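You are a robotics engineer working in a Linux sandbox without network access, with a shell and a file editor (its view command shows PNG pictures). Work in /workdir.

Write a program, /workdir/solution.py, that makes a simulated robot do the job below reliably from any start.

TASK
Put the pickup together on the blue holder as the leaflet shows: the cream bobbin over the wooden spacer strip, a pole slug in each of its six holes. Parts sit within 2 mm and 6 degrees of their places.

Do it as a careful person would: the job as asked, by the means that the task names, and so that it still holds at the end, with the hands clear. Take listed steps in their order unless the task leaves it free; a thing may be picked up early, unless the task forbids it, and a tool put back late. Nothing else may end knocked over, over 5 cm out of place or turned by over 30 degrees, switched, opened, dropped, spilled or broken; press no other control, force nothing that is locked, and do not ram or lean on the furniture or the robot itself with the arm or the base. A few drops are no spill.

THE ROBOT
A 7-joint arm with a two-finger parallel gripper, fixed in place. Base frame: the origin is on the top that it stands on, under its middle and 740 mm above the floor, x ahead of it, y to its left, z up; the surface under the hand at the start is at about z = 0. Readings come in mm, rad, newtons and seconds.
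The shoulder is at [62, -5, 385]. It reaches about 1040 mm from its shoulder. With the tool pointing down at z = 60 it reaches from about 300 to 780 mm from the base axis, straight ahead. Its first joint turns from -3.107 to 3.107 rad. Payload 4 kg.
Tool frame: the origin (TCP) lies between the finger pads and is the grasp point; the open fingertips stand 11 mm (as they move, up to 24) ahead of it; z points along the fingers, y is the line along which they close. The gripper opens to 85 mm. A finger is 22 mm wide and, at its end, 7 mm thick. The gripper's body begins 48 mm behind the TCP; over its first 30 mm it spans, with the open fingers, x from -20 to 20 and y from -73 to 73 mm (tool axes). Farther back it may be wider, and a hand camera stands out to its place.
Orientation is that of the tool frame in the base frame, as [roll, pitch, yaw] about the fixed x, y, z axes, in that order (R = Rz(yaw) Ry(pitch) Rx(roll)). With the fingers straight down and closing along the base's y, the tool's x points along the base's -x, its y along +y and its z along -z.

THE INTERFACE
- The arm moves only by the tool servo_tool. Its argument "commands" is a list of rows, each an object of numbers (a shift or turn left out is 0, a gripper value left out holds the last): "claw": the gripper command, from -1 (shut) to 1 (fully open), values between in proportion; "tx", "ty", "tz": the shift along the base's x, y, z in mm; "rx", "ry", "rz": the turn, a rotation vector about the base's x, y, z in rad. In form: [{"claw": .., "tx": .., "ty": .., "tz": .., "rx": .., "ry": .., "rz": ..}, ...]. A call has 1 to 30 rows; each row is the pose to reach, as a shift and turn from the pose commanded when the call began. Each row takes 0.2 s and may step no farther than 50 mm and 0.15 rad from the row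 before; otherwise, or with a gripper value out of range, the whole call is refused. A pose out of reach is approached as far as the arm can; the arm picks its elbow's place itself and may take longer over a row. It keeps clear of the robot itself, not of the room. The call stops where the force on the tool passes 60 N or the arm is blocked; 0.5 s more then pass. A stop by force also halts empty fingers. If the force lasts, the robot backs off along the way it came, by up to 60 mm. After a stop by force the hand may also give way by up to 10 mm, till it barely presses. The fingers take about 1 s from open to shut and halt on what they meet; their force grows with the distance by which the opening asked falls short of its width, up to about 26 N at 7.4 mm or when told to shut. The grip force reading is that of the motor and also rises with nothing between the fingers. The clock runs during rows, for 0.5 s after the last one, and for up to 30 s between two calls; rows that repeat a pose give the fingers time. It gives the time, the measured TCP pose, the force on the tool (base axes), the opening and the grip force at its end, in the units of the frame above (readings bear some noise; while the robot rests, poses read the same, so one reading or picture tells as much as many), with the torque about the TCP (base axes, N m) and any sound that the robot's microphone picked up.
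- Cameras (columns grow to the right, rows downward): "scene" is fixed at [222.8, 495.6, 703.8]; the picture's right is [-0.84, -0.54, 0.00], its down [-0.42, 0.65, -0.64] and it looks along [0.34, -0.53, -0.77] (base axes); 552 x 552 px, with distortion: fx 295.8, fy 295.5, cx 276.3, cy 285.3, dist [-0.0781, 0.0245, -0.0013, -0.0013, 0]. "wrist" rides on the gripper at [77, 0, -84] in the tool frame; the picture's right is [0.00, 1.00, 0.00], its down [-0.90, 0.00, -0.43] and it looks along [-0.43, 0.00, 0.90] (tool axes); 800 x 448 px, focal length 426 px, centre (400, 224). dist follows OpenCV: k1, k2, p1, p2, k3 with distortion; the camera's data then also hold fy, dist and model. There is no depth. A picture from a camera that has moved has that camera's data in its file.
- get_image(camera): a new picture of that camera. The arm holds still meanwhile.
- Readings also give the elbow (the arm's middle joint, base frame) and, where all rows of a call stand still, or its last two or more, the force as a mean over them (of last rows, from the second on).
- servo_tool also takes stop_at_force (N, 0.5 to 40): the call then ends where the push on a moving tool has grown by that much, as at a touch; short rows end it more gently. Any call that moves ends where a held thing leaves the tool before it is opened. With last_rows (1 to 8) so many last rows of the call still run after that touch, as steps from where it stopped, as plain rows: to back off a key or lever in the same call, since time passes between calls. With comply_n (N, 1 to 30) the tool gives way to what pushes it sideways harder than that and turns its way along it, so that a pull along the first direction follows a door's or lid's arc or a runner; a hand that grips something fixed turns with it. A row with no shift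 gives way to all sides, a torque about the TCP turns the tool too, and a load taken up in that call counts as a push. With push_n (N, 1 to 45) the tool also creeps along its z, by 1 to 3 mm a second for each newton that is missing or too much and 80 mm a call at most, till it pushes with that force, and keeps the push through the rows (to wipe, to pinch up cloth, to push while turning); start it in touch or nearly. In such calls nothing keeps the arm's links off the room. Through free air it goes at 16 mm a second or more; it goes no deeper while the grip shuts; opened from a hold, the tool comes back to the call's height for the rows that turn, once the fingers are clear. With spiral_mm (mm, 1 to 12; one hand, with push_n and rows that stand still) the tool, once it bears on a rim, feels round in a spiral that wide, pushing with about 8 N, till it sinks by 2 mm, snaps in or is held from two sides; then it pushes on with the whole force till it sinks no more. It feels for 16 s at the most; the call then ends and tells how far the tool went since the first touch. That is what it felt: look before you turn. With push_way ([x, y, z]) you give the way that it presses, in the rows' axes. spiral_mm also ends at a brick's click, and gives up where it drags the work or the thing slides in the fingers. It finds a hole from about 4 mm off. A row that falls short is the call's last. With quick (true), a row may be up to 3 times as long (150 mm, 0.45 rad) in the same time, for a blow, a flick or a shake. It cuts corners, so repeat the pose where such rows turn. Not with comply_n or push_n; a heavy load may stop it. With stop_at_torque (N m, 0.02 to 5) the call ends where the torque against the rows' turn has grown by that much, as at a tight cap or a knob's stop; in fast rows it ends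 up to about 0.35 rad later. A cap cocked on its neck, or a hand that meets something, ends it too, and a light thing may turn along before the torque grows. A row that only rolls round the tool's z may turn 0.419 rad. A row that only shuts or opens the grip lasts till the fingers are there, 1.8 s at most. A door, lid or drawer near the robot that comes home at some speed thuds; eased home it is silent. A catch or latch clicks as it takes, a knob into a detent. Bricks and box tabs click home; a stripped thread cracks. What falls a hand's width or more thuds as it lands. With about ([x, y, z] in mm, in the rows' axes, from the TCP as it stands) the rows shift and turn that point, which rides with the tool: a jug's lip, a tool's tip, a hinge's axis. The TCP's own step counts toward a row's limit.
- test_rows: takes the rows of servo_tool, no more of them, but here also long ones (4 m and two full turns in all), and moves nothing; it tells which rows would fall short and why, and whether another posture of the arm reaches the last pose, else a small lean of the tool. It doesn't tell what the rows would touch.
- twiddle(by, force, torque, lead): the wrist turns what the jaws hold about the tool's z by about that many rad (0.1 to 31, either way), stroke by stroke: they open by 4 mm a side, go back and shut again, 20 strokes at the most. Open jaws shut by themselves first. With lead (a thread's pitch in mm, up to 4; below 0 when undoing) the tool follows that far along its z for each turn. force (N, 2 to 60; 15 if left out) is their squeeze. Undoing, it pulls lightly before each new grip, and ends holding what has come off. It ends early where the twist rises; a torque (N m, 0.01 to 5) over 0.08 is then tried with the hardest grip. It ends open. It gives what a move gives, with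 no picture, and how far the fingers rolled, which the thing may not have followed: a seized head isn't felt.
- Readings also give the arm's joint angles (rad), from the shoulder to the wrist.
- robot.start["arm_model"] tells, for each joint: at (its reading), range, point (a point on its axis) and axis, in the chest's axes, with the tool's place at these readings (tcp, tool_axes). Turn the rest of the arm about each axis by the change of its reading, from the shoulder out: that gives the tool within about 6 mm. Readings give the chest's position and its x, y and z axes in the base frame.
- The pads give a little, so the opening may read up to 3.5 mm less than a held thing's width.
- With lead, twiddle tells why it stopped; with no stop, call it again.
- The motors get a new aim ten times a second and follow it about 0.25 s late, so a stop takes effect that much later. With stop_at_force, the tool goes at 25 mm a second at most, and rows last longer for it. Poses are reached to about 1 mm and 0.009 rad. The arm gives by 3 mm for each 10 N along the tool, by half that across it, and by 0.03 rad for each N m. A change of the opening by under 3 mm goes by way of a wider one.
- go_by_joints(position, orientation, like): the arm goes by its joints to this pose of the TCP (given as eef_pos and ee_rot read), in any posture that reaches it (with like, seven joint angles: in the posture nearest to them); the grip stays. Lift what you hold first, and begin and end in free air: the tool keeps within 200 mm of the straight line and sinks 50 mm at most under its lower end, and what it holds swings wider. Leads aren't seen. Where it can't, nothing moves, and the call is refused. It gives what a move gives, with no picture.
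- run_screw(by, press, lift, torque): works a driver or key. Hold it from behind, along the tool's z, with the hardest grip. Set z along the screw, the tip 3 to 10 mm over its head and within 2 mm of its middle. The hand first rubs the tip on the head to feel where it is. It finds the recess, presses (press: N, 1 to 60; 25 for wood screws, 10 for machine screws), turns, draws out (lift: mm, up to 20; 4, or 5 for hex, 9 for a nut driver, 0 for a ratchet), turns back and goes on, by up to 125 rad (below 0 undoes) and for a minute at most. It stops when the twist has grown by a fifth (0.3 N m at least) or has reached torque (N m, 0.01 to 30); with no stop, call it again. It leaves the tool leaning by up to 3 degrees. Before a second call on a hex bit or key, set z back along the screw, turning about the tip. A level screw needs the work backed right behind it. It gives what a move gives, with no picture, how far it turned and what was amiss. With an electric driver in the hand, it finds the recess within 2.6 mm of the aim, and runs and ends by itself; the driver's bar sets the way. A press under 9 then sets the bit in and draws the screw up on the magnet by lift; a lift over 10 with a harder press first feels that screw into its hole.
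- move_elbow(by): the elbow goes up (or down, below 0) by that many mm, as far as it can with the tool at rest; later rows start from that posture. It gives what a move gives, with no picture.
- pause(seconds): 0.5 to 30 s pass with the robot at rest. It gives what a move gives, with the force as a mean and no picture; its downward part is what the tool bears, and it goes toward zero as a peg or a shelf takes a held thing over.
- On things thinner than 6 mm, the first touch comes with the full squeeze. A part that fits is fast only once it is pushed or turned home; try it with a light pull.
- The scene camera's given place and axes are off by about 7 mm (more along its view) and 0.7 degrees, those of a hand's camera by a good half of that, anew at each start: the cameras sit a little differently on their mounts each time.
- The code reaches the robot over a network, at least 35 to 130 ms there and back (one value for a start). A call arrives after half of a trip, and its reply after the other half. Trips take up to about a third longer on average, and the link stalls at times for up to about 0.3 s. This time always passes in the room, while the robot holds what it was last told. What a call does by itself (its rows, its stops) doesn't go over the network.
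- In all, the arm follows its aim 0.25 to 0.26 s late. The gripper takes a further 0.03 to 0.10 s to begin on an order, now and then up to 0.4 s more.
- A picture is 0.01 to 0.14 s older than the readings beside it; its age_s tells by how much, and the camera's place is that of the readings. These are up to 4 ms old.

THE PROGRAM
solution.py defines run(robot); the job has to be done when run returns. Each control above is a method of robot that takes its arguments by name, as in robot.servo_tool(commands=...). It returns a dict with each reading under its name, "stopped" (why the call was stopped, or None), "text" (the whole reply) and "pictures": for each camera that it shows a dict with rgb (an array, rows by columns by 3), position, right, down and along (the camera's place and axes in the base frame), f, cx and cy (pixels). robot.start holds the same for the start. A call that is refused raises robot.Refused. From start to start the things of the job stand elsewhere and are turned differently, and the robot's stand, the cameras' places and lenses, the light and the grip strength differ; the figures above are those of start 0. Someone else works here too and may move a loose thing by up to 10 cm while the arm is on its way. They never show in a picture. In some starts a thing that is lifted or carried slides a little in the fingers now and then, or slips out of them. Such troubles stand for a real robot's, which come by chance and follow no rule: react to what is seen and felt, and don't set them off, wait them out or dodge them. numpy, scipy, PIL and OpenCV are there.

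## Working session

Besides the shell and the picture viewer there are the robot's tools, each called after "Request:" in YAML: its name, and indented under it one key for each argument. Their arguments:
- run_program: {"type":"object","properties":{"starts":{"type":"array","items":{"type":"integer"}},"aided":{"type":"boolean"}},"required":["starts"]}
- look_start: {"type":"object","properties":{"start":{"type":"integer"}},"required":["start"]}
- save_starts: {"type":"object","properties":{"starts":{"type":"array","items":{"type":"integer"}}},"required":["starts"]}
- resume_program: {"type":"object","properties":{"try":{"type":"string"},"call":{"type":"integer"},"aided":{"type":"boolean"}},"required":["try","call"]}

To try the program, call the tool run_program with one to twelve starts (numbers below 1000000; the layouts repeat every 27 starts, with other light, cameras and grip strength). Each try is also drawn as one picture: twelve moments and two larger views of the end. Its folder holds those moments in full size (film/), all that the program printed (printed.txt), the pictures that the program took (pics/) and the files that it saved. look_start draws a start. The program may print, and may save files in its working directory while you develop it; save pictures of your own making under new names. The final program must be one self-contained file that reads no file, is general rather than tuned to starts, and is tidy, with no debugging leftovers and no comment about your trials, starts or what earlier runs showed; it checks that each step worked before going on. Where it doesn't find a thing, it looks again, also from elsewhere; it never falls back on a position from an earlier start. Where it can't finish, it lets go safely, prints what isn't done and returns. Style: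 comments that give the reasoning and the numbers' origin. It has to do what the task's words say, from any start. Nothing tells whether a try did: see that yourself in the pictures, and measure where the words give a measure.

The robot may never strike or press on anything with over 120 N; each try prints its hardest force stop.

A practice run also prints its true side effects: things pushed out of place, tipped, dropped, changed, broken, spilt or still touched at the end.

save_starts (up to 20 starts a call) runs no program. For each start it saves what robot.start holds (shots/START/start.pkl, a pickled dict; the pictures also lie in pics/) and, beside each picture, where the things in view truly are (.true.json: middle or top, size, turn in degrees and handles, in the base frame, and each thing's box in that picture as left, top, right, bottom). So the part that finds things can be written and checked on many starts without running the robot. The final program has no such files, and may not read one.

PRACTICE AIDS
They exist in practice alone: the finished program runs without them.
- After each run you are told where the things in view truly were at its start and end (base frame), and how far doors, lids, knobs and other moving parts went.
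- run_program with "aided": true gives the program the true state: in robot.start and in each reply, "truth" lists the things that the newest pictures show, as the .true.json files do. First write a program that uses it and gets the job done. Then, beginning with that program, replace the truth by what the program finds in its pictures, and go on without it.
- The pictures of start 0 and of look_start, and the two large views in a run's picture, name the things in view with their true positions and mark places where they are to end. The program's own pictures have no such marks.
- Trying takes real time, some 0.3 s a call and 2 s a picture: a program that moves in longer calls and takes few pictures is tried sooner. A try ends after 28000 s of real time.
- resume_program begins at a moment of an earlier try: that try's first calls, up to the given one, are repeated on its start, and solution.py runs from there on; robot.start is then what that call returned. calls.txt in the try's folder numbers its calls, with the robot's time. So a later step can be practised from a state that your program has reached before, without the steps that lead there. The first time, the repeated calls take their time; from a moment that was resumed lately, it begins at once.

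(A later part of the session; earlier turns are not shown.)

Request:
run_program:
  starts: [1018,1019,1020,1021,1022,1023,1024,1025,1026,1027]

```text
start 1018: the program ran to its end; ended at 633 s after 580 calls; force stops 0; side effects: none; picture: runs/045_start1018/film.png
truly, at the start (base frame, mm): pickup baseplate middle [625.0, 413.0, 20.0], turned -35.0 degrees; bar magnet middle [671.0, 302.0, 10.0], turned 109.0 degrees; spacer strip middle [610.0, 331.0, 19.0], turned -180.0 degrees; black bobbin middle [290.0, 268.0, 6.0], turned 166.0 degrees; cream bobbin middle [493.0, 211.0, 9.0], turned 77.0 degrees; pole slug middle [662.0, 475.0, 16.0], turned -82.0 degrees; pole slug middle [462.0, 220.0, 7.0], turned 125.0 degrees; thumbwheel middle [510.0, 60.0, 25.0], turned 180.0 degrees; thumbwheel middle [510.0, 20.0, 25.0], turned 180.0 degrees; switch tip middle [510.0, -20.0, 23.0], turned -180.0 degrees; dome knob middle [583.0, 90.0, 9.0], turned -180.0 degrees; dome knob middle [583.0, 32.0, 9.0], turned -180.0 degrees; thumbwheel block middle [510.0, 20.0, 15.0], turned -180.0 degrees; dome knob middle [583.0, -26.0, 9.0], turned -180.0 degrees; tailpiece middle [509.0, 156.0, 7.0], turned 161.0 degrees; pick tin middle [405.0, 96.0, 9.0], turned 178.0 degrees
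truly, at the end (base frame, mm): pickup baseplate middle [470.0, 395.0, 36.0], turned -180.0 degrees; black bobbin middle [470.0, 405.0, 45.0], turned -180.0 degrees; cream bobbin middle [470.0, 386.0, 44.0], turned 180.0 degrees; pole slug middle [475.0, 386.0, 45.0], turned 160.0 degrees; pole slug middle [495.0, 386.0, 45.0], turned 27.0 degrees; pole slug middle [465.0, 386.0, 45.0], turned -2.0 degrees; pole slug middle [485.0, 385.0, 45.0], turned -5.0 degrees; pole slug middle [446.0, 386.0, 45.0], turned -81.0 degrees; pole slug middle [455.0, 386.0, 45.0], turned 170.0 degrees; knob box middle [405.0, 250.0, 11.0], turned 176.0 degrees; pickup holder middle [470.0, 395.0, 20.0], turned 180.0 degrees; pickup parts board middle [470.0, 395.0, 9.0], turned 180.0 degrees; string box middle [405.0, 172.0, 9.0], turned -177.0 degrees; tailpiece middle [509.0, 156.0, 7.0], turned 161.0 degrees; green mailer left inner wall middle [296.0, 175.0, 2.0], turned to -0.0 degrees (shut 90.0, open 0.0); pick tin middle [405.0, 96.0, 9.0], turned 178.0 degrees
truly, parts that move: green mailer left front ear turns from 90 (shut) to 0 (open) degrees: -0 at the start, -0 to -0 on the way, -0 at the end; green mailer left inner wall turns from 90 (shut) to 0 (open) degrees: -0 at the start, -0 to -0 on the way, -0 at the end; green mailer left wall top turns from 90 (shut) to 0 (open) degrees: -0 at the start, -0 to -0 on the way, -0 at the end; green mailer left outer wall turns from 90 (shut) to 0 (open) degrees: -0 at the start, -0 to -0 on the way, -0 at the end; green mailer left back ear turns from 90 (shut) to 0 (open) degrees: 0 at the start, 0 to 0 on the way, 0 at the end; green mailer front wall turns from 90 (shut) to 0 (open) degrees: 0 at the start, 0 to 0 on the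 way, 0 at the end; green mailer back wall turns from 90 (shut) to 0 (open) degrees: -0 at the start, -0 to -0 on the way, -0 at the end; green mailer right front ear turns from 90 (shut) to 0 (open) degrees: -0 at the start, -0 to -0 on the way, -0 at the end
cream bobbin: it slipped out of the fingers
The pickup is put together.

start 1019: the program ran to its end; ended at 587 s after 509 calls; force stops 0; side effects: none; picture: runs/045_start1019/film.png
truly, at the start (base frame, mm): pickup baseplate middle [649.0, 482.0, 16.0], turned -42.0 degrees; bar magnet middle [648.0, 287.0, 2.0], turned 17.0 degrees; spacer strip middle [610.0, 331.0, 19.0], turned 180.0 degrees; black bobbin middle [184.0, 447.0, 6.0], turned 59.0 degrees; cream bobbin middle [518.0, 269.0, 6.0], turned 42.0 degrees; pole slug middle [655.0, 356.0, 16.0], turned -132.0 degrees; pole slug middle [428.0, 470.0, 16.0], turned 42.0 degrees; pole slug middle [570.0, 431.0, 16.0], turned 33.0 degrees; knob box middle [405.0, 250.0, 11.0], turned 176.0 degrees; tailpiece middle [508.0, 177.0, 7.0], turned 160.0 degrees; string box middle [405.0, 172.0, 9.0], turned -177.0 degrees; saddle bridge middle [583.0, 190.0, 7.0], turned -177.0 degrees; pickup holder middle [470.0, 395.0, 20.0], turned 180.0 degrees; thumbwheel middle [510.0, 60.0, 25.0], turned 180.0 degrees; pickup parts board middle [470.0, 395.0, 9.0], turned 180.0 degrees; pick tin middle [405.0, 96.0, 9.0], turned 178.0 degrees
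truly, at the end (base frame, mm): pickup baseplate middle [470.0, 396.0, 36.0], turned -180.0 degrees; black bobbin middle [470.0, 406.0, 45.0], turned 0.0 degrees; cream bobbin middle [471.0, 386.0, 45.0], turned 1.0 degrees; pole slug middle [456.0, 385.0, 45.0], turned -150.0 degrees; pole slug middle [486.0, 386.0, 45.0], turned -15.0 degrees; pole slug middle [496.0, 386.0, 45.0], turned -32.0 degrees; pole slug middle [476.0, 386.0, 45.0], turned -15.0 degrees; pole slug middle [466.0, 386.0, 45.0], turned 81.0 degrees; pole slug middle [445.0, 385.0, 45.0], turned -9.0 degrees; pickup holder middle [470.0, 395.0, 20.0], turned -180.0 degrees; pickup parts board middle [470.0, 395.0, 9.0], turned -180.0 degrees; knob box middle [405.0, 250.0, 11.0], turned 176.0 degrees; string box middle [405.0, 172.0, 9.0], turned -177.0 degrees; tailpiece middle [508.0, 177.0, 7.0], turned 160.0 degrees; saddle bridge middle [583.0, 190.0, 7.0], turned -177.0 degrees; green mailer left inner wall middle [296.0, 175.0, 2.0], turned to -0.0 degrees (shut 90.0, open 0.0)
truly, parts that move: green mailer left inner wall turns from 90 (shut) to 0 (open) degrees: -0 at the start, -0 to -0 on the way, -0 at the end; green mailer left front ear turns from 90 (shut) to 0 (open) degrees: -0 at the start, -0 to -0 on the way, -0 at the end; green mailer left wall top turns from 90 (shut) to 0 (open) degrees: -0 at the start, -0 to -0 on the way, -0 at the end; green mailer left outer wall turns from 90 (shut) to 0 (open) degrees: -0 at the start, -0 to -0 on the way, -0 at the end; green mailer left back ear turns from 90 (shut) to 0 (open) degrees: 0 at the start, 0 to 0 on the way, 0 at the end; green mailer front wall turns from 90 (shut) to 0 (open) degrees: 0 at the start, 0 to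 0 on the way, 0 at the end; green mailer back wall turns from 90 (shut) to 0 (open) degrees: -0 at the start, -0 to -0 on the way, -0 at the end; green mailer right front ear turns from 90 (shut) to 0 (open) degrees: -0 at the start, -0 to -0 on the way, -0 at the end
The pickup is put together.

start 1020: the program ran to its end; ended at 599 s after 531 calls; force stops 0; side effects: none; picture: runs/045_start1020/film.png
truly, at the start (base frame, mm): pickup baseplate middle [748.0, -137.0, 20.0], turned 50.0 degrees; bar magnet middle [535.0, -153.0, 2.0], turned -104.0 degrees; spacer strip middle [665.0, -197.0, 19.0], turned 135.0 degrees; black bobbin middle [495.0, -32.0, 15.0], turned -66.0 degrees; cream bobbin middle [646.0, 8.0, 15.0], turned -37.0 degrees; pole slug middle [684.0, -29.0, 16.0], turned -81.0 degrees; pole slug middle [395.0, -39.0, 7.0], turned 167.0 degrees; pole slug middle [536.0, -79.0, 16.0], turned -61.0 degrees; thumbwheel middle [403.0, -318.0, 25.0], turned 135.0 degrees; tailpiece middle [502.0, -233.0, 7.0], turned 132.0 degrees; saddle bridge middle [547.0, -278.0, 7.0], turned 138.0 degrees; dome knob middle [476.0, -348.0, 9.0], turned 135.0 degrees; string box middle [408.0, -165.0, 9.0], turned 138.0 degrees; pick tin middle [354.0, -218.0, 9.0], turned 133.0 degrees; dome knob middle [435.0, -389.0, 9.0], turned 135.0 degrees; thumbwheel block middle [375.0, -346.0, 15.0], turned 135.0 degrees
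truly, at the end (base frame, mm): pickup baseplate middle [611.0, -53.0, 36.0], turned 135.0 degrees; black bobbin middle [619.0, -46.0, 45.0], turned -45.0 degrees; cream bobbin middle [605.0, -60.0, 44.0], turned -45.0 degrees; pole slug middle [616.0, -70.0, 45.0], turned -116.0 degrees; pole slug middle [588.0, -42.0, 45.0], turned 59.0 degrees; pole slug middle [602.0, -56.0, 45.0], turned 121.0 degrees; pole slug middle [623.0, -77.0, 45.0], turned 25.0 degrees; pole slug middle [595.0, -49.0, 45.0], turned 154.0 degrees; pole slug middle [609.0, -64.0, 45.0], turned -91.0 degrees; pickup holder middle [612.0, -53.0, 20.0], turned 135.0 degrees; pickup parts board middle [612.0, -53.0, 9.0], turned 135.0 degrees; knob box middle [463.0, -109.0, 11.0], turned 131.0 degrees; string box middle [408.0, -165.0, 9.0], turned 138.0 degrees; tailpiece middle [502.0, -233.0, 7.0], turned 132.0 degrees; saddle bridge middle [547.0, -278.0, 7.0], turned 138.0 degrees; green mailer left inner wall middle [333.0, -85.0, 2.0], turned to -0.0 degrees (shut 90.0, open 0.0)
truly, parts that move: green mailer left front ear turns from 90 (shut) to 0 (open) degrees: -0 at the start, -0 to -0 on the way, -0 at the end; green mailer left inner wall turns from 90 (shut) to 0 (open) degrees: -0 at the start, -0 to -0 on the way, -0 at the end; green mailer left wall top turns from 90 (shut) to 0 (open) degrees: -0 at the start, -0 to -0 on the way, -0 at the end; green mailer left outer wall turns from 90 (shut) to 0 (open) degrees: -0 at the start, -0 to -0 on the way, -0 at the end; green mailer left back ear turns from 90 (shut) to 0 (open) degrees: 0 at the start, 0 to 0 on the way, 0 at the end; green mailer front wall turns from 90 (shut) to 0 (open) degrees: 0 at the start, 0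 to 0 on the way, 0 at the end; green mailer back wall turns from 90 (shut) to 0 (open) degrees: -0 at the start, -0 to -0 on the way, -0 at the end; green mailer right front ear turns from 90 (shut) to 0 (open) degrees: -0 at the start, -0 to -0 on the way, -0 at the end
The pickup is put together.

start 1021: the program ran to its end; ended at 565 s after 492 calls; force stops 0; side effects: none; picture: runs/045_start1021/film.png
truly, at the start (base frame, mm): pickup baseplate middle [606.0, 453.0, 20.0], turned -124.0 degrees; bar magnet middle [699.0, 308.0, 2.0], turned -101.0 degrees; spacer strip middle [610.0, 331.0, 19.0], turned 180.0 degrees; black bobbin middle [301.0, 291.0, 12.0], turned -105.0 degrees; cream bobbin middle [490.0, 309.0, 15.0], turned 179.0 degrees; pole slug middle [602.0, 279.0, 7.0], turned 151.0 degrees; pole slug middle [381.0, 506.0, 7.0], turned 9.0 degrees; pole slug middle [539.0, 266.0, 7.0], turned -43.0 degrees; pole slug middle [470.0, 260.0, 7.0], turned -107.0 degrees; pole slug middle [537.0, 476.0, 16.0], turned 117.0 degrees; knob box middle [405.0, 250.0, 11.0], turned 176.0 degrees; string box middle [405.0, 172.0, 9.0], turned -177.0 degrees; pickup holder middle [470.0, 395.0, 20.0], turned 180.0 degrees; green mailer left inner wall middle [296.0, 175.0, 2.0], turned to -0.0 degrees (shut 90.0, open 0.0); pickup parts board middle [470.0, 395.0, 9.0], turned 180.0 degrees; tailpiece middle [520.0, 190.0, 7.0], turned 177.0 degrees
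truly, at the end (base frame, mm): pickup baseplate middle [470.0, 394.0, 36.0], turned 180.0 degrees; black bobbin middle [470.0, 404.0, 45.0], turned 180.0 degrees; cream bobbin middle [470.0, 385.0, 44.0], turned 179.0 degrees; pole slug middle [475.0, 385.0, 45.0], turned 130.0 degrees; pole slug middle [465.0, 385.0, 45.0], turned -72.0 degrees; pole slug middle [455.0, 385.0, 45.0], turned 27.0 degrees; pole slug middle [485.0, 385.0, 45.0], turned -70.0 degrees; pole slug middle [445.0, 385.0, 45.0], turned -140.0 degrees; pole slug middle [495.0, 385.0, 45.0], turned 74.0 degrees; knob box middle [405.0, 250.0, 11.0], turned 176.0 degrees; pickup holder middle [470.0, 395.0, 20.0], turned 180.0 degrees; pickup parts board middle [470.0, 395.0, 9.0], turned 180.0 degrees; string box middle [405.0, 172.0, 9.0], turned -177.0 degrees; tailpiece middle [520.0, 190.0, 7.0], turned 177.0 degrees; green mailer left inner wall middle [296.0, 175.0, 2.0], turned to -0.0 degrees (shut 90.0, open 0.0); saddle bridge middle [583.0, 190.0, 7.0], turned -177.0 degrees
truly, parts that move: green mailer left inner wall turns from 90 (shut) to 0 (open) degrees: -0 at the start, -0 to -0 on the way, -0 at the end; green mailer left front ear turns from 90 (shut) to 0 (open) degrees: -0 at the start, -0 to -0 on the way, -0 at the end; green mailer left wall top turns from 90 (shut) to 0 (open) degrees: -0 at the start, -0 to -0 on the way, -0 at the end; green mailer left outer wall turns from 90 (shut) to 0 (open) degrees: -0 at the start, -0 to -0 on the way, -0 at the end; green mailer left back ear turns from 90 (shut) to 0 (open) degrees: 0 at the start, 0 to 0 on the way, 0 at the end; green mailer front wall turns from 90 (shut) to 0 (open) degrees: 0 at the start, 0 to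 0 on the way, 0 at the end; green mailer back wall turns from 90 (shut) to 0 (open) degrees: -0 at the start, -0 to -0 on the way, -0 at the end; green mailer right front ear turns from 90 (shut) to 0 (open) degrees: -0 at the start, -0 to -0 on the way, -0 at the end
magnet: it slipped out of the fingers
The pickup is put together.

start 1022: the program ran to its end; ended at 748 s after 596 calls; force stops 0; side effects: none; picture: runs/045_start1022/film.png
truly, at the start (base frame, mm): pickup baseplate middle [765.0, -87.0, 16.0], turned -175.0 degrees; bar magnet middle [590.0, -209.0, 2.0], turned -33.0 degrees; spacer strip middle [665.0, -197.0, 19.0], turned 135.0 degrees; black bobbin middle [446.0, 21.0, 15.0], turned 78.0 degrees; cream bobbin middle [382.0, 138.0, 6.0], turned -84.0 degrees; pole slug middle [702.0, 35.0, 7.0], turned -155.0 degrees; pole slug middle [681.0, 23.0, 7.0], turned -22.0 degrees; pole slug middle [632.0, 74.0, 2.0], turned -77.0 degrees; pole slug middle [702.0, -277.0, 7.0], turned 19.0 degrees; pole slug middle [654.0, 43.0, 7.0], turned -14.0 degrees; pole slug middle [704.0, -34.0, 16.0], turned 130.0 degrees; knob box middle [463.0, -109.0, 11.0], turned 131.0 degrees; pickup holder middle [612.0, -53.0, 20.0], turned 135.0 degrees; pickup parts board middle [612.0, -53.0, 9.0], turned 135.0 degrees; tailpiece middle [502.0, -233.0, 7.0], turned 132.0 degrees; string box middle [408.0, -165.0, 9.0], turned 138.0 degrees
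truly, at the end (base frame, mm): pickup baseplate middle [613.0, -53.0, 36.0], turned 135.0 degrees; black bobbin middle [620.0, -46.0, 45.0], turned 135.0 degrees; cream bobbin middle [606.0, -60.0, 45.0], turned -45.0 degrees; pole slug middle [595.0, -49.0, 45.0], turned 145.0 degrees; pole slug middle [603.0, -56.0, 45.0], turned 62.0 degrees; pole slug middle [588.0, -42.0, 45.0], turned 63.0 degrees; pole slug middle [616.0, -70.0, 45.0], turned -91.0 degrees; pole slug middle [610.0, -63.0, 45.0], turned 90.0 degrees; pole slug middle [624.0, -78.0, 45.0], turned 90.0 degrees; pickup holder middle [613.0, -54.0, 20.0], turned 135.0 degrees; pickup parts board middle [612.0, -53.0, 9.0], turned 135.0 degrees; knob box middle [463.0, -109.0, 11.0], turned 131.0 degrees; string box middle [408.0, -165.0, 9.0], turned 138.0 degrees; tailpiece middle [502.0, -233.0, 7.0], turned 132.0 degrees; saddle bridge middle [547.0, -278.0, 7.0], turned 138.0 degrees; green mailer left inner wall middle [333.0, -85.0, 2.0], turned to -0.0 degrees (shut 90.0, open 0.0)
truly, parts that move: green mailer left front ear turns from 90 (shut) to 0 (open) degrees: -0 at the start, -0 to -0 on the way, -0 at the end; green mailer left inner wall turns from 90 (shut) to 0 (open) degrees: -0 at the start, -0 to -0 on the way, -0 at the end; green mailer left wall top turns from 90 (shut) to 0 (open) degrees: -0 at the start, -0 to -0 on the way, -0 at the end; green mailer left outer wall turns from 90 (shut) to 0 (open) degrees: -0 at the start, -0 to -0 on the way, -0 at the end; green mailer left back ear turns from 90 (shut) to 0 (open) degrees: 0 at the start, 0 to 0 on the way, 0 at the end; green mailer front wall turns from 90 (shut) to 0 (open) degrees: 0 at the start, 0 to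 0 on the way, 0 at the end; green mailer back wall turns from 90 (shut) to 0 (open) degrees: -0 at the start, -0 to -0 on the way, -0 at the end; green mailer right front ear turns from 90 (shut) to 0 (open) degrees: -0 at the start, -0 to -0 on the way, -0 at the end
pole slug: the fingers didn't get it
Not in place: baseplate, black bobbin.

start 1023: the program ran to its end; ended at 542 s after 486 calls; force stops 0; side effects: none; picture: runs/045_start1023/film.png
truly, at the start (base frame, mm): pickup baseplate middle [570.0, 235.0, 16.0], turned 140.0 degrees; bar magnet middle [621.0, 398.0, 11.0], turned -84.0 degrees; spacer strip middle [660.0, 331.0, 19.0], turned -180.0 degrees; black bobbin middle [546.0, 472.0, 15.0], turned 156.0 degrees; cream bobbin middle [350.0, 267.0, 6.0], turned 31.0 degrees; pole slug middle [472.0, 496.0, 7.0], turned 44.0 degrees; pole slug middle [713.0, 507.0, 7.0], turned 172.0 degrees; pole slug middle [405.0, 353.0, 16.0], turned -148.0 degrees; pole slug middle [570.0, 519.0, 7.0], turned -149.0 degrees; pick tin middle [455.0, 96.0, 9.0], turned 178.0 degrees; thumbwheel middle [560.0, 60.0, 25.0], turned 180.0 degrees; string box middle [455.0, 172.0, 9.0], turned -177.0 degrees; thumbwheel middle [560.0, 20.0, 25.0], turned 180.0 degrees; switch tip middle [560.0, -20.0, 23.0], turned -180.0 degrees; thumbwheel block middle [560.0, 20.0, 15.0], turned -180.0 degrees; knob box middle [455.0, 250.0, 11.0], turned 176.0 degrees
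truly, at the end (base frame, mm): pickup baseplate middle [519.0, 395.0, 36.0], turned 180.0 degrees; black bobbin middle [519.0, 405.0, 45.0], turned 180.0 degrees; cream bobbin middle [520.0, 385.0, 44.0], turned -1.0 degrees; pole slug middle [505.0, 385.0, 45.0], turned 1.0 degrees; pole slug middle [535.0, 385.0, 45.0], turned 12.0 degrees; pole slug middle [525.0, 385.0, 45.0], turned 143.0 degrees; pole slug middle [545.0, 385.0, 45.0], turned 75.0 degrees; pole slug middle [515.0, 385.0, 45.0], turned 165.0 degrees; pole slug middle [495.0, 386.0, 45.0], turned 161.0 degrees; knob box middle [455.0, 250.0, 11.0], turned 176.0 degrees; pickup holder middle [520.0, 395.0, 20.0], turned -180.0 degrees; pickup parts board middle [520.0, 395.0, 9.0], turned -180.0 degrees; string box middle [455.0, 172.0, 9.0], turned -177.0 degrees; tailpiece middle [570.0, 190.0, 7.0], turned 177.0 degrees; green mailer left inner wall middle [346.0, 175.0, 2.0], turned to -0.0 degrees (shut 90.0, open 0.0); saddle bridge middle [633.0, 190.0, 7.0], turned -177.0 degrees
truly, parts that move: green mailer left inner wall turns from 90 (shut) to 0 (open) degrees: -0 at the start, -0 to -0 on the way, -0 at the end; green mailer left front ear turns from 90 (shut) to 0 (open) degrees: -0 at the start, -0 to -0 on the way, -0 at the end; green mailer left wall top turns from 90 (shut) to 0 (open) degrees: -0 at the start, -0 to -0 on the way, -0 at the end; green mailer left outer wall turns from 90 (shut) to 0 (open) degrees: -0 at the start, -0 to -0 on the way, -0 at the end; green mailer left back ear turns from 90 (shut) to 0 (open) degrees: 0 at the start, 0 to 0 on the way, 0 at the end; green mailer front wall turns from 90 (shut) to 0 (open) degrees: 0 at the start, 0 to 0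 on the way, 0 at the end; green mailer back wall turns from 90 (shut) to 0 (open) degrees: -0 at the start, -0 to -0 on the way, -0 at the end; green mailer right front ear turns from 90 (shut) to 0 (open) degrees: -0 at the start, -0 to -0 on the way, -0 at the end
The pickup is put together.

start 1024: the program ran to its end; ended at 929 s after 801 calls; force stops 0; side effects: none; picture: runs/045_start1024/film.png
truly, at the start (base frame, mm): pickup baseplate middle [628.0, 459.0, 20.0], turned -29.0 degrees; bar magnet middle [491.0, 469.0, 11.0], turned 82.0 degrees; spacer strip middle [610.0, 331.0, 19.0], turned -180.0 degrees; black bobbin middle [490.0, 316.0, 15.0], turned -93.0 degrees; cream bobbin middle [589.0, 256.0, 12.0], turned -118.0 degrees; pole slug middle [589.0, 394.0, 16.0], turned 118.0 degrees; pole slug middle [547.0, 267.0, 7.0], turned 84.0 degrees; thumbwheel middle [510.0, 60.0, 25.0], turned 180.0 degrees; thumbwheel middle [510.0, 20.0, 25.0], turned 180.0 degrees; switch tip middle [510.0, -20.0, 23.0], turned -180.0 degrees; dome knob middle [583.0, 90.0, 9.0], turned -180.0 degrees; dome knob middle [583.0, 32.0, 9.0], turned -180.0 degrees; thumbwheel block middle [510.0, 20.0, 15.0], turned -180.0 degrees; dome knob middle [583.0, -26.0, 9.0], turned -180.0 degrees; tailpiece middle [520.0, 190.0, 7.0], turned 177.0 degrees; saddle bridge middle [583.0, 190.0, 7.0], turned -177.0 degrees
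truly, at the end (base frame, mm): pickup baseplate middle [471.0, 395.0, 36.0], turned -180.0 degrees; black bobbin middle [471.0, 405.0, 45.0], turned 180.0 degrees; cream bobbin middle [471.0, 385.0, 44.0], turned -180.0 degrees; pole slug middle [446.0, 385.0, 45.0], turned -168.0 degrees; pole slug middle [496.0, 385.0, 45.0], turned -100.0 degrees; pole slug middle [456.0, 385.0, 45.0], turned -98.0 degrees; pole slug middle [486.0, 385.0, 45.0], turned -15.0 degrees; pole slug middle [476.0, 385.0, 45.0], turned -164.0 degrees; pole slug middle [466.0, 385.0, 45.0], turned -45.0 degrees; knob box middle [405.0, 250.0, 11.0], turned 176.0 degrees; pickup holder middle [470.0, 395.0, 20.0], turned -180.0 degrees; pickup parts board middle [470.0, 395.0, 9.0], turned -180.0 degrees; string box middle [405.0, 172.0, 9.0], turned -177.0 degrees; tailpiece middle [520.0, 190.0, 7.0], turned 177.0 degrees; green mailer left inner wall middle [296.0, 175.0, 2.0], turned to -0.0 degrees (shut 90.0, open 0.0); pick tin middle [405.0, 96.0, 9.0], turned 178.0 degrees
truly, parts that move: green mailer left front ear turns from 90 (shut) to 0 (open) degrees: -0 at the start, -0 to -0 on the way, -0 at the end; green mailer left inner wall turns from 90 (shut) to 0 (open) degrees: -0 at the start, -0 to -0 on the way, -0 at the end; green mailer left wall top turns from 90 (shut) to 0 (open) degrees: -0 at the start, -0 to -0 on the way, -0 at the end; green mailer left outer wall turns from 90 (shut) to 0 (open) degrees: -0 at the start, -0 to -0 on the way, -0 at the end; green mailer left back ear turns from 90 (shut) to 0 (open) degrees: 0 at the start, 0 to 0 on the way, 0 at the end; green mailer front wall turns from 90 (shut) to 0 (open) degrees: 0 at the start, 0 to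 0 on the way, 0 at the end; green mailer back wall turns from 90 (shut) to 0 (open) degrees: -0 at the start, -0 to -0 on the way, -0 at the end; green mailer right front ear turns from 90 (shut) to 0 (open) degrees: -0 at the start, -0 to -0 on the way, -0 at the end
cream bobbin: the fingers didn't get it
pole slug: the fingers didn't get it
pole slug: stopped in row 8: the held thing left the tool; the commanded pose is now the measured one
pole slug: the fingers didn't get it
The pickup is put together.

start 1025: the program ran to its end; ended at 771 s after 617 calls; force stops 0; side effects: none; picture: runs/045_start1025/film.png
truly, at the start (base frame, mm): pickup baseplate middle [743.0, -120.0, 20.0], turned 135.0 degrees; bar magnet middle [589.0, 94.0, 11.0], turned -62.0 degrees; spacer strip middle [665.0, -197.0, 19.0], turned 135.0 degrees; black bobbin middle [576.0, -224.0, 6.0], turned -151.0 degrees; cream bobbin middle [465.0, 153.0, 6.0], turned 65.0 degrees; pole slug middle [552.0, 169.0, 7.0], turned -49.0 degrees; pole slug middle [603.0, -162.0, 16.0], turned -30.0 degrees; pole slug middle [813.0, -89.0, 7.0], turned 136.0 degrees; pole slug middle [445.0, -30.0, 2.0], turned 148.0 degrees; pole slug middle [770.0, -73.0, 2.0], turned -45.0 degrees; pickup holder middle [612.0, -53.0, 20.0], turned 135.0 degrees; knob box middle [463.0, -109.0, 11.0], turned 131.0 degrees; pickup parts board middle [612.0, -53.0, 9.0], turned 135.0 degrees; string box middle [408.0, -165.0, 9.0], turned 138.0 degrees; tailpiece middle [502.0, -233.0, 7.0], turned 132.0 degrees; saddle bridge middle [547.0, -278.0, 7.0], turned 138.0 degrees
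truly, at the end (base frame, mm): pickup baseplate middle [612.0, -52.0, 36.0], turned 135.0 degrees; black bobbin middle [618.0, -45.0, 45.0], turned 135.0 degrees; cream bobbin middle [605.0, -59.0, 44.0], turned 135.0 degrees; pole slug middle [616.0, -70.0, 45.0], turned 92.0 degrees; pole slug middle [609.0, -63.0, 45.0], turned -123.0 degrees; pole slug middle [602.0, -56.0, 45.0], turned -60.0 degrees; pole slug middle [623.0, -77.0, 45.0], turned -163.0 degrees; pole slug middle [588.0, -42.0, 45.0], turned 143.0 degrees; pole slug middle [594.0, -48.0, 45.0], turned 178.0 degrees; pickup holder middle [612.0, -53.0, 20.0], turned 135.0 degrees; pickup parts board middle [612.0, -53.0, 9.0], turned 135.0 degrees; knob box middle [463.0, -109.0, 11.0], turned 131.0 degrees; string box middle [408.0, -165.0, 9.0], turned 138.0 degrees; tailpiece middle [502.0, -233.0, 7.0], turned 132.0 degrees; saddle bridge middle [547.0, -278.0, 7.0], turned 138.0 degrees; green mailer left inner wall middle [333.0, -85.0, 2.0], turned to -0.0 degrees (shut 90.0, open 0.0)
truly, parts that move: green mailer left front ear turns from 90 (shut) to 0 (open) degrees: -0 at the start, -0 to -0 on the way, -0 at the end; green mailer left inner wall turns from 90 (shut) to 0 (open) degrees: -0 at the start, -0 to -0 on the way, -0 at the end; green mailer left wall top turns from 90 (shut) to 0 (open) degrees: -0 at the start, -0 to -0 on the way, -0 at the end; green mailer left outer wall turns from 90 (shut) to 0 (open) degrees: -0 at the start, -0 to -0 on the way, -0 at the end; green mailer left back ear turns from 90 (shut) to 0 (open) degrees: 0 at the start, 0 to 0 on the way, 0 at the end; green mailer front wall turns from 90 (shut) to 0 (open) degrees: 0 at the start,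 0 to 0 on the way, 0 at the end; green mailer back wall turns from 90 (shut) to 0 (open) degrees: -0 at the start, -0 to -0 on the way, -0 at the end; green mailer right front ear turns from 90 (shut) to 0 (open) degrees: -0 at the start, -0 to -0 on the way, -0 at the end
The pickup is put together.

start 1026: the program ran to its end; ended at 622 s after 570 calls; force stops 0; side effects: none; picture: runs/045_start1026/film.png
truly, at the start (base frame, mm): pickup baseplate middle [710.0, -7.0, 16.0], turned 159.0 degrees; bar magnet middle [580.0, 135.0, 2.0], turned 120.0 degrees; spacer strip middle [665.0, -197.0, 19.0], turned 135.0 degrees; black bobbin middle [480.0, -43.0, 15.0], turned -39.0 degrees; cream bobbin middle [449.0, 193.0, 6.0], turned -160.0 degrees; pole slug middle [513.0, -144.0, 7.0], turned 8.0 degrees; pole slug middle [557.0, -227.0, 7.0], turned -1.0 degrees; pole slug middle [483.0, 106.0, 16.0], turned 43.0 degrees; pole slug middle [560.0, 106.0, 16.0], turned 96.0 degrees; pole slug middle [626.0, 25.0, 16.0], turned 41.0 degrees; thumbwheel middle [403.0, -318.0, 25.0], turned 135.0 degrees; thumbwheel middle [375.0, -346.0, 25.0], turned 135.0 degrees; dome knob middle [476.0, -348.0, 9.0], turned 135.0 degrees; tailpiece middle [502.0, -233.0, 7.0], turned 132.0 degrees; saddle bridge middle [547.0, -278.0, 7.0], turned 138.0 degrees; dome knob middle [435.0, -389.0, 9.0], turned 135.0 degrees
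truly, at the end (base frame, mm): pickup baseplate middle [612.0, -52.0, 36.0], turned 135.0 degrees; black bobbin middle [619.0, -45.0, 45.0], turned -44.0 degrees; cream bobbin middle [605.0, -59.0, 44.0], turned 135.0 degrees; pole slug middle [595.0, -48.0, 45.0], turned -4.0 degrees; pole slug middle [588.0, -42.0, 45.0], turned 0.0 degrees; pole slug middle [623.0, -77.0, 45.0], turned -159.0 degrees; pole slug middle [609.0, -63.0, 45.0], turned 28.0 degrees; pole slug middle [616.0, -70.0, 45.0], turned 6.0 degrees; pole slug middle [602.0, -56.0, 45.0], turned -88.0 degrees; pickup holder middle [612.0, -53.0, 20.0], turned 135.0 degrees; pickup parts board middle [612.0, -53.0, 9.0], turned 135.0 degrees; knob box middle [463.0, -109.0, 11.0], turned 131.0 degrees; string box middle [408.0, -165.0, 9.0], turned 138.0 degrees; tailpiece middle [502.0, -233.0, 7.0], turned 132.0 degrees; saddle bridge middle [547.0, -278.0, 7.0], turned 138.0 degrees; green mailer left inner wall middle [333.0, -85.0, 2.0], turned to -0.0 degrees (shut 90.0, open 0.0)
truly, parts that move: green mailer left front ear turns from 90 (shut) to 0 (open) degrees: -0 at the start, -0 to -0 on the way, -0 at the end; green mailer left inner wall turns from 90 (shut) to 0 (open) degrees: -0 at the start, -0 to -0 on the way, -0 at the end; green mailer left wall top turns from 90 (shut) to 0 (open) degrees: -0 at the start, -0 to -0 on the way, -0 at the end; green mailer left outer wall turns from 90 (shut) to 0 (open) degrees: -0 at the start, -0 to -0 on the way, -0 at the end; green mailer left back ear turns from 90 (shut) to 0 (open) degrees: 0 at the start, 0 to 0 on the way, 0 at the end; green mailer front wall turns from 90 (shut) to 0 (open) degrees: 0 at the start, 0 to 0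 on the way, 0 at the end; green mailer back wall turns from 90 (shut) to 0 (open) degrees: -0 at the start, -0 to -0 on the way, -0 at the end; green mailer right front ear turns from 90 (shut) to 0 (open) degrees: -0 at the start, -0 to -0 on the way, -0 at the end
pole slug: stopped in row 19: the held thing left the tool; the commanded pose is now the measured one
The pickup is put together.

start 1027: the program ran to its end; ended at 569 s after 525 calls; force stops 0; side effects: none; picture: runs/045_start1027/film.png
truly, at the start (base frame, mm): pickup baseplate middle [636.0, 495.0, 11.0], turned -3.0 degrees; bar magnet middle [484.0, 480.0, 11.0], turned -60.0 degrees; spacer strip middle [610.0, 331.0, 19.0], turned 180.0 degrees; black bobbin middle [513.0, 327.0, 15.0], turned -160.0 degrees; cream bobbin middle [492.0, 248.0, 13.0], turned 172.0 degrees; pole slug middle [459.0, 347.0, 16.0], turned -124.0 degrees; pole slug middle [361.0, 490.0, 7.0], turned -88.0 degrees; pole slug middle [668.0, 322.0, 16.0], turned -110.0 degrees; pole slug middle [497.0, 288.0, 7.0], turned 68.0 degrees; pole slug middle [590.0, 299.0, 7.0], turned -129.0 degrees; green mailer left front ear middle [217.0, 256.0, 2.0], turned to -0.0 degrees (shut 90.0, open 0.0); knob box middle [405.0, 250.0, 11.0], turned 176.0 degrees; green mailer left inner wall middle [296.0, 175.0, 2.0], turned to -0.0 degrees (shut 90.0, open 0.0); green mailer left wall top middle [263.0, 175.0, 2.0], turned to -0.0 degrees (shut 90.0, open 0.0); green mailer left outer wall middle [229.0, 175.0, 2.0], turned to -0.0 degrees (shut 90.0, open 0.0); string box middle [405.0, 172.0, 9.0], turned -177.0 degrees
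truly, at the end (base frame, mm): pickup baseplate middle [470.0, 395.0, 36.0], turned -180.0 degrees; black bobbin middle [470.0, 404.0, 45.0], turned -180.0 degrees; cream bobbin middle [471.0, 385.0, 45.0], turned -180.0 degrees; pole slug middle [455.0, 385.0, 45.0], turned 167.0 degrees; pole slug middle [446.0, 385.0, 45.0], turned 21.0 degrees; pole slug middle [476.0, 385.0, 45.0], turned -66.0 degrees; pole slug middle [496.0, 385.0, 45.0], turned -13.0 degrees; pole slug middle [466.0, 386.0, 45.0], turned 23.0 degrees; pole slug middle [485.0, 386.0, 45.0], turned 134.0 degrees; pickup holder middle [470.0, 395.0, 20.0], turned -180.0 degrees; pickup parts board middle [470.0, 395.0, 9.0], turned 180.0 degrees; knob box middle [405.0, 250.0, 11.0], turned 176.0 degrees; string box middle [405.0, 172.0, 9.0], turned -177.0 degrees; green mailer left inner wall middle [296.0, 175.0, 2.0], turned to -0.0 degrees (shut 90.0, open 0.0); green mailer left front ear middle [217.0, 256.0, 2.0], turned to -0.0 degrees (shut 90.0, open 0.0); green mailer left wall top middle [263.0, 175.0, 2.0], turned to -0.0 degrees (shut 90.0, open 0.0)
truly, parts that move: green mailer left front ear turns from 90 (shut) to 0 (open) degrees: -0 at the start, -0 to -0 on the way, -0 at the end; green mailer left inner wall turns from 90 (shut) to 0 (open) degrees: -0 at the start, -0 to -0 on the way, -0 at the end; green mailer left wall top turns from 90 (shut) to 0 (open) degrees: -0 at the start, -0 to -0 on the way, -0 at the end; green mailer left outer wall turns from 90 (shut) to 0 (open) degrees: -0 at the start, -0 to -0 on the way, -0 at the end; green mailer left back ear turns from 90 (shut) to 0 (open) degrees: 0 at the start, 0 to 0 on the way, 0 at the end; green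 mailer front wall turns from 90 (shut) to 0 (open) degrees: 0 at the start, 0 to 0 on the way, 0 at the end; green mailer back wall turns from 90 (shut) to 0 (open) degrees: -0 at the start, -0 to -0 on the way, -0 at the end; green mailer right front ear turns from 90 (shut) to 0 (open) degrees: -0 at the start, -0 to -0 on the way, -0 at the end
The pickup is put together.
```

```bash
cd /workdir && md5sum solution.py && cat tools/hidden.py tools/pl.py && ls runs/045_start1022 && head -5 runs/045_start1022/calls.txt && timeout 500 python3 tools/hidden.py 045
```

```text
df25f494f5e8b27d176c9828f93d72e4  solution.py
# hidden.py RUN -> pics/hid.png: spacer and magnet before they are covered, seen from above
import sys,glob,json,cv2,numpy as np
sys.path.insert(0,'/workdir')
from solution import CAMERA,inv,pose
HOLD=[((611.9,-52.8),135),((470,395.1),180),((520,395),180),((470.2,88.6),135)]
def cam(f):
    j=json.load(open(f[:-4]+'.json')); return np.array(j['position']),np.array([j['right'],j['down'],j['along']]),j['f']
def rect(f,h,z,s=3):
    p,R,fo=cam(f); a=np.radians(h[1])
    y,x=np.mgrid[-26*s:26*s,-50*s:50*s]/s; y=-y
    P=np.dstack([h[0][0]+x*np.cos(a)-y*np.sin(a),h[0][1]+x*np.sin(a)+y*np.cos(a),0*x+z])
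    L=(P-p)@R.T
    u,v=400+fo*L[...,0]/L[...,2],224+fo*L[...,1]/L[...,2]
    return cv2.remap(cv2.imread(f),u.astype('f4'),v.astype('f4'),cv2.INTER_LINEAR)
tiles=[]
for d in sorted(sum((glob.glob(f'/workdir/runs/{r}_*') for r in sys.argv[1:]),[])):
    fs=sorted(glob.glob(d+'/pics/*_wrist.png'),key=lambda f:int(f.split('/')[-1].split('_')[0]))
    T=[pose(cam(f)[0],cam(f)[1].T)@inv(CAMERA) for f in fs]
    tip=np.array([t[:3,3]+24.2*t[:3,2] for t in T])
    k=np.flatnonzero(abs(tip[:,2]-24.7)<2)[0]; h=min(HOLD,key=lambda h:np.linalg.norm(tip[k,:2]-h[0]))
    c=[i for i in range(k+2,len(fs)-1) if abs(tip[i,2]-38.8)<2.5 and np.linalg.norm(tip[i,:2]-h[0])<14 and tip[i-1,2]>60 and tip[i+1,2]>45 and np.linalg.norm(tip[i-1]-tip[i])>35]
    i=c[-1]-2 if c else 0
    im=rect(fs[i],h,38.7); im=np.uint8(255*(im/255)**0.75); cv2.putText(im,d[-4:]+' '+fs[i].split('/')[-1][:3]+(f' z{tip[c[-1],2]:.1f}' if c else ''),(2,12),0,0.45,(0,255,255),1); tiles.append(im)
tiles+=[0*tiles[0]]*(-len(tiles)%3)
cv2.imwrite('/workdir/pics/hid.png',np.vstack([np.hstack(tiles[i:i+3]) for i in range(0,len(tiles),3)]))
# loader for unaided runs: pictures from pics/, calibration redone
exec(open('/workdir/tools/ds.py').read())
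import json
HOLD=[((611.9,-52.8),135),((470,395.1),180),((520,395),180),((470.2,88.6),135)]
class FakeBench: pass
def pics(run):
    fs=sorted(glob.glob(f'/workdir/runs/{run}/pics/*_wrist.png'),key=lambda f:int(f.split('/')[-1].split('_')[0]))[1:]
    out=[]
    for f in fs:
        j=json.load(open(f[:-4]+'.json')); G=pose(j['position'],np.array([j['right'],j['down'],j['along']]).T)
        out.append((int(f.split('/')[-1].split('_')[0]),f,j,G@inv(CAMERA)))
    return out
def view_of(p,h,width=85):
    h.width=width; v=View(dict(p[2],rgb=cv2.imread(p[1])[...,::-1]),h); v.tag=p[0]; h.width=85; return v
def explore(run):
    P=pics(run); h=FakeHand(); tip=np.array([apply(p[3],[0,0,24.2]) for p in P])
    k=np.flatnonzero(abs(tip[:,2]-24.7)<2)[0]; xy,yaw=min(HOLD,key=lambda o:np.linalg.norm(tip[k,:2]-o[0]))
    b=FakeBench(); b.hand=h; b.holder=pose([*tip[k,:2],BOARD_TOP],rot_z(np.radians(yaw)))
    V=[view_of(p,h) for p in P[k-6:k]]; calibrate_on_holder(b,V,(24,20,16,12,8,6,4,3,2,2))
    V+=[view_of(p,h,0) for p in P[k:k+2]]; b.holder[2,3]=P[k][3][2,3]-24.2-16
    calibrate_on_holder(b,V,(6,4,3,2,2,1.5,1.5))
    V+=[view_of(p,h) for p in P[k+2:k+20]]; calibrate_on_holder(b,V,(3,2,1.5,1.5))
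    return P,h,b,Terrain(b.holder,V),V
TR=pickle.load(open('/workdir/tools/truth.pkl','rb'))
def truth_of(run): return TR[int(run.split('start')[1])%27]
def cached(run):
    f=f'/workdir/runs/{run}/cal.pkl'
    if not os.path.exists(f):
        P,h,b,t,V=explore(run); pickle.dump((P,h.mount_error,b.holder,[(v.tag,v.width) for v in V]),open(f,'wb')); return P,h,t,V
    P,m,H,tags=pickle.load(open(f,'rb')); h=FakeHand(); h.mount_error=m; by={p[0]:p for p in P}
    V=[view_of(by[k],h,w) for k,w in tags]
    return P,h,Terrain(H,V),V
def close_of(P,h,c,after=70):
    """first three successive near pictures aimed at c"""
    def aimed(p):
        e=np.array(p[2]['position']); d=c-e; n=np.linalg.norm(d)
        return 150<n<260 and d@p[2]['along']/n>0.85 and apply(p[3],[0,0,11])[2]>50
    for i in range(len(P)-2):
        if P[i][0]>after and all(aimed(p) for p in P[i:i+3]) and P[i+2][0]-P[i][0]<9 and all(abs(np.linalg.norm(c-np.array(p[2]['position']))-175)<4 or k!=1 for k,p in enumerate(P[i:i+3])):
            return [view_of(p,h) for p in P[i:i+3]]
ALLRUNS=[os.path.basename(d) for d in sorted(glob.glob('/workdir/runs/03*')) if os.path.isdir(d+'/pics')]
def seat_views(P,h,H):
    tip=np.array([apply(p[3],[0,0,24.2]) for p in P])
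    c=[i for i in range(25,len(P)-1) if abs(tip[i,2]-38.8)<2.5 and np.linalg.norm(tip[i,:2]-H[:2,3])<14 and tip[i-1,2]>60 and tip[i+1,2]>45 and np.linalg.norm(tip[i-1]-tip[i])>35]
    return [view_of(p,h) for p in P[c[-1]-3:c[-1]]] if c else None
calls.txt
film
film.png
pics
printed.txt
solution.py
1 3.6 s servo_tool
2 3.8 s get_image
3 6.1 s servo_tool
4 6.2 s get_image
5 9.8 s servo_tool
```

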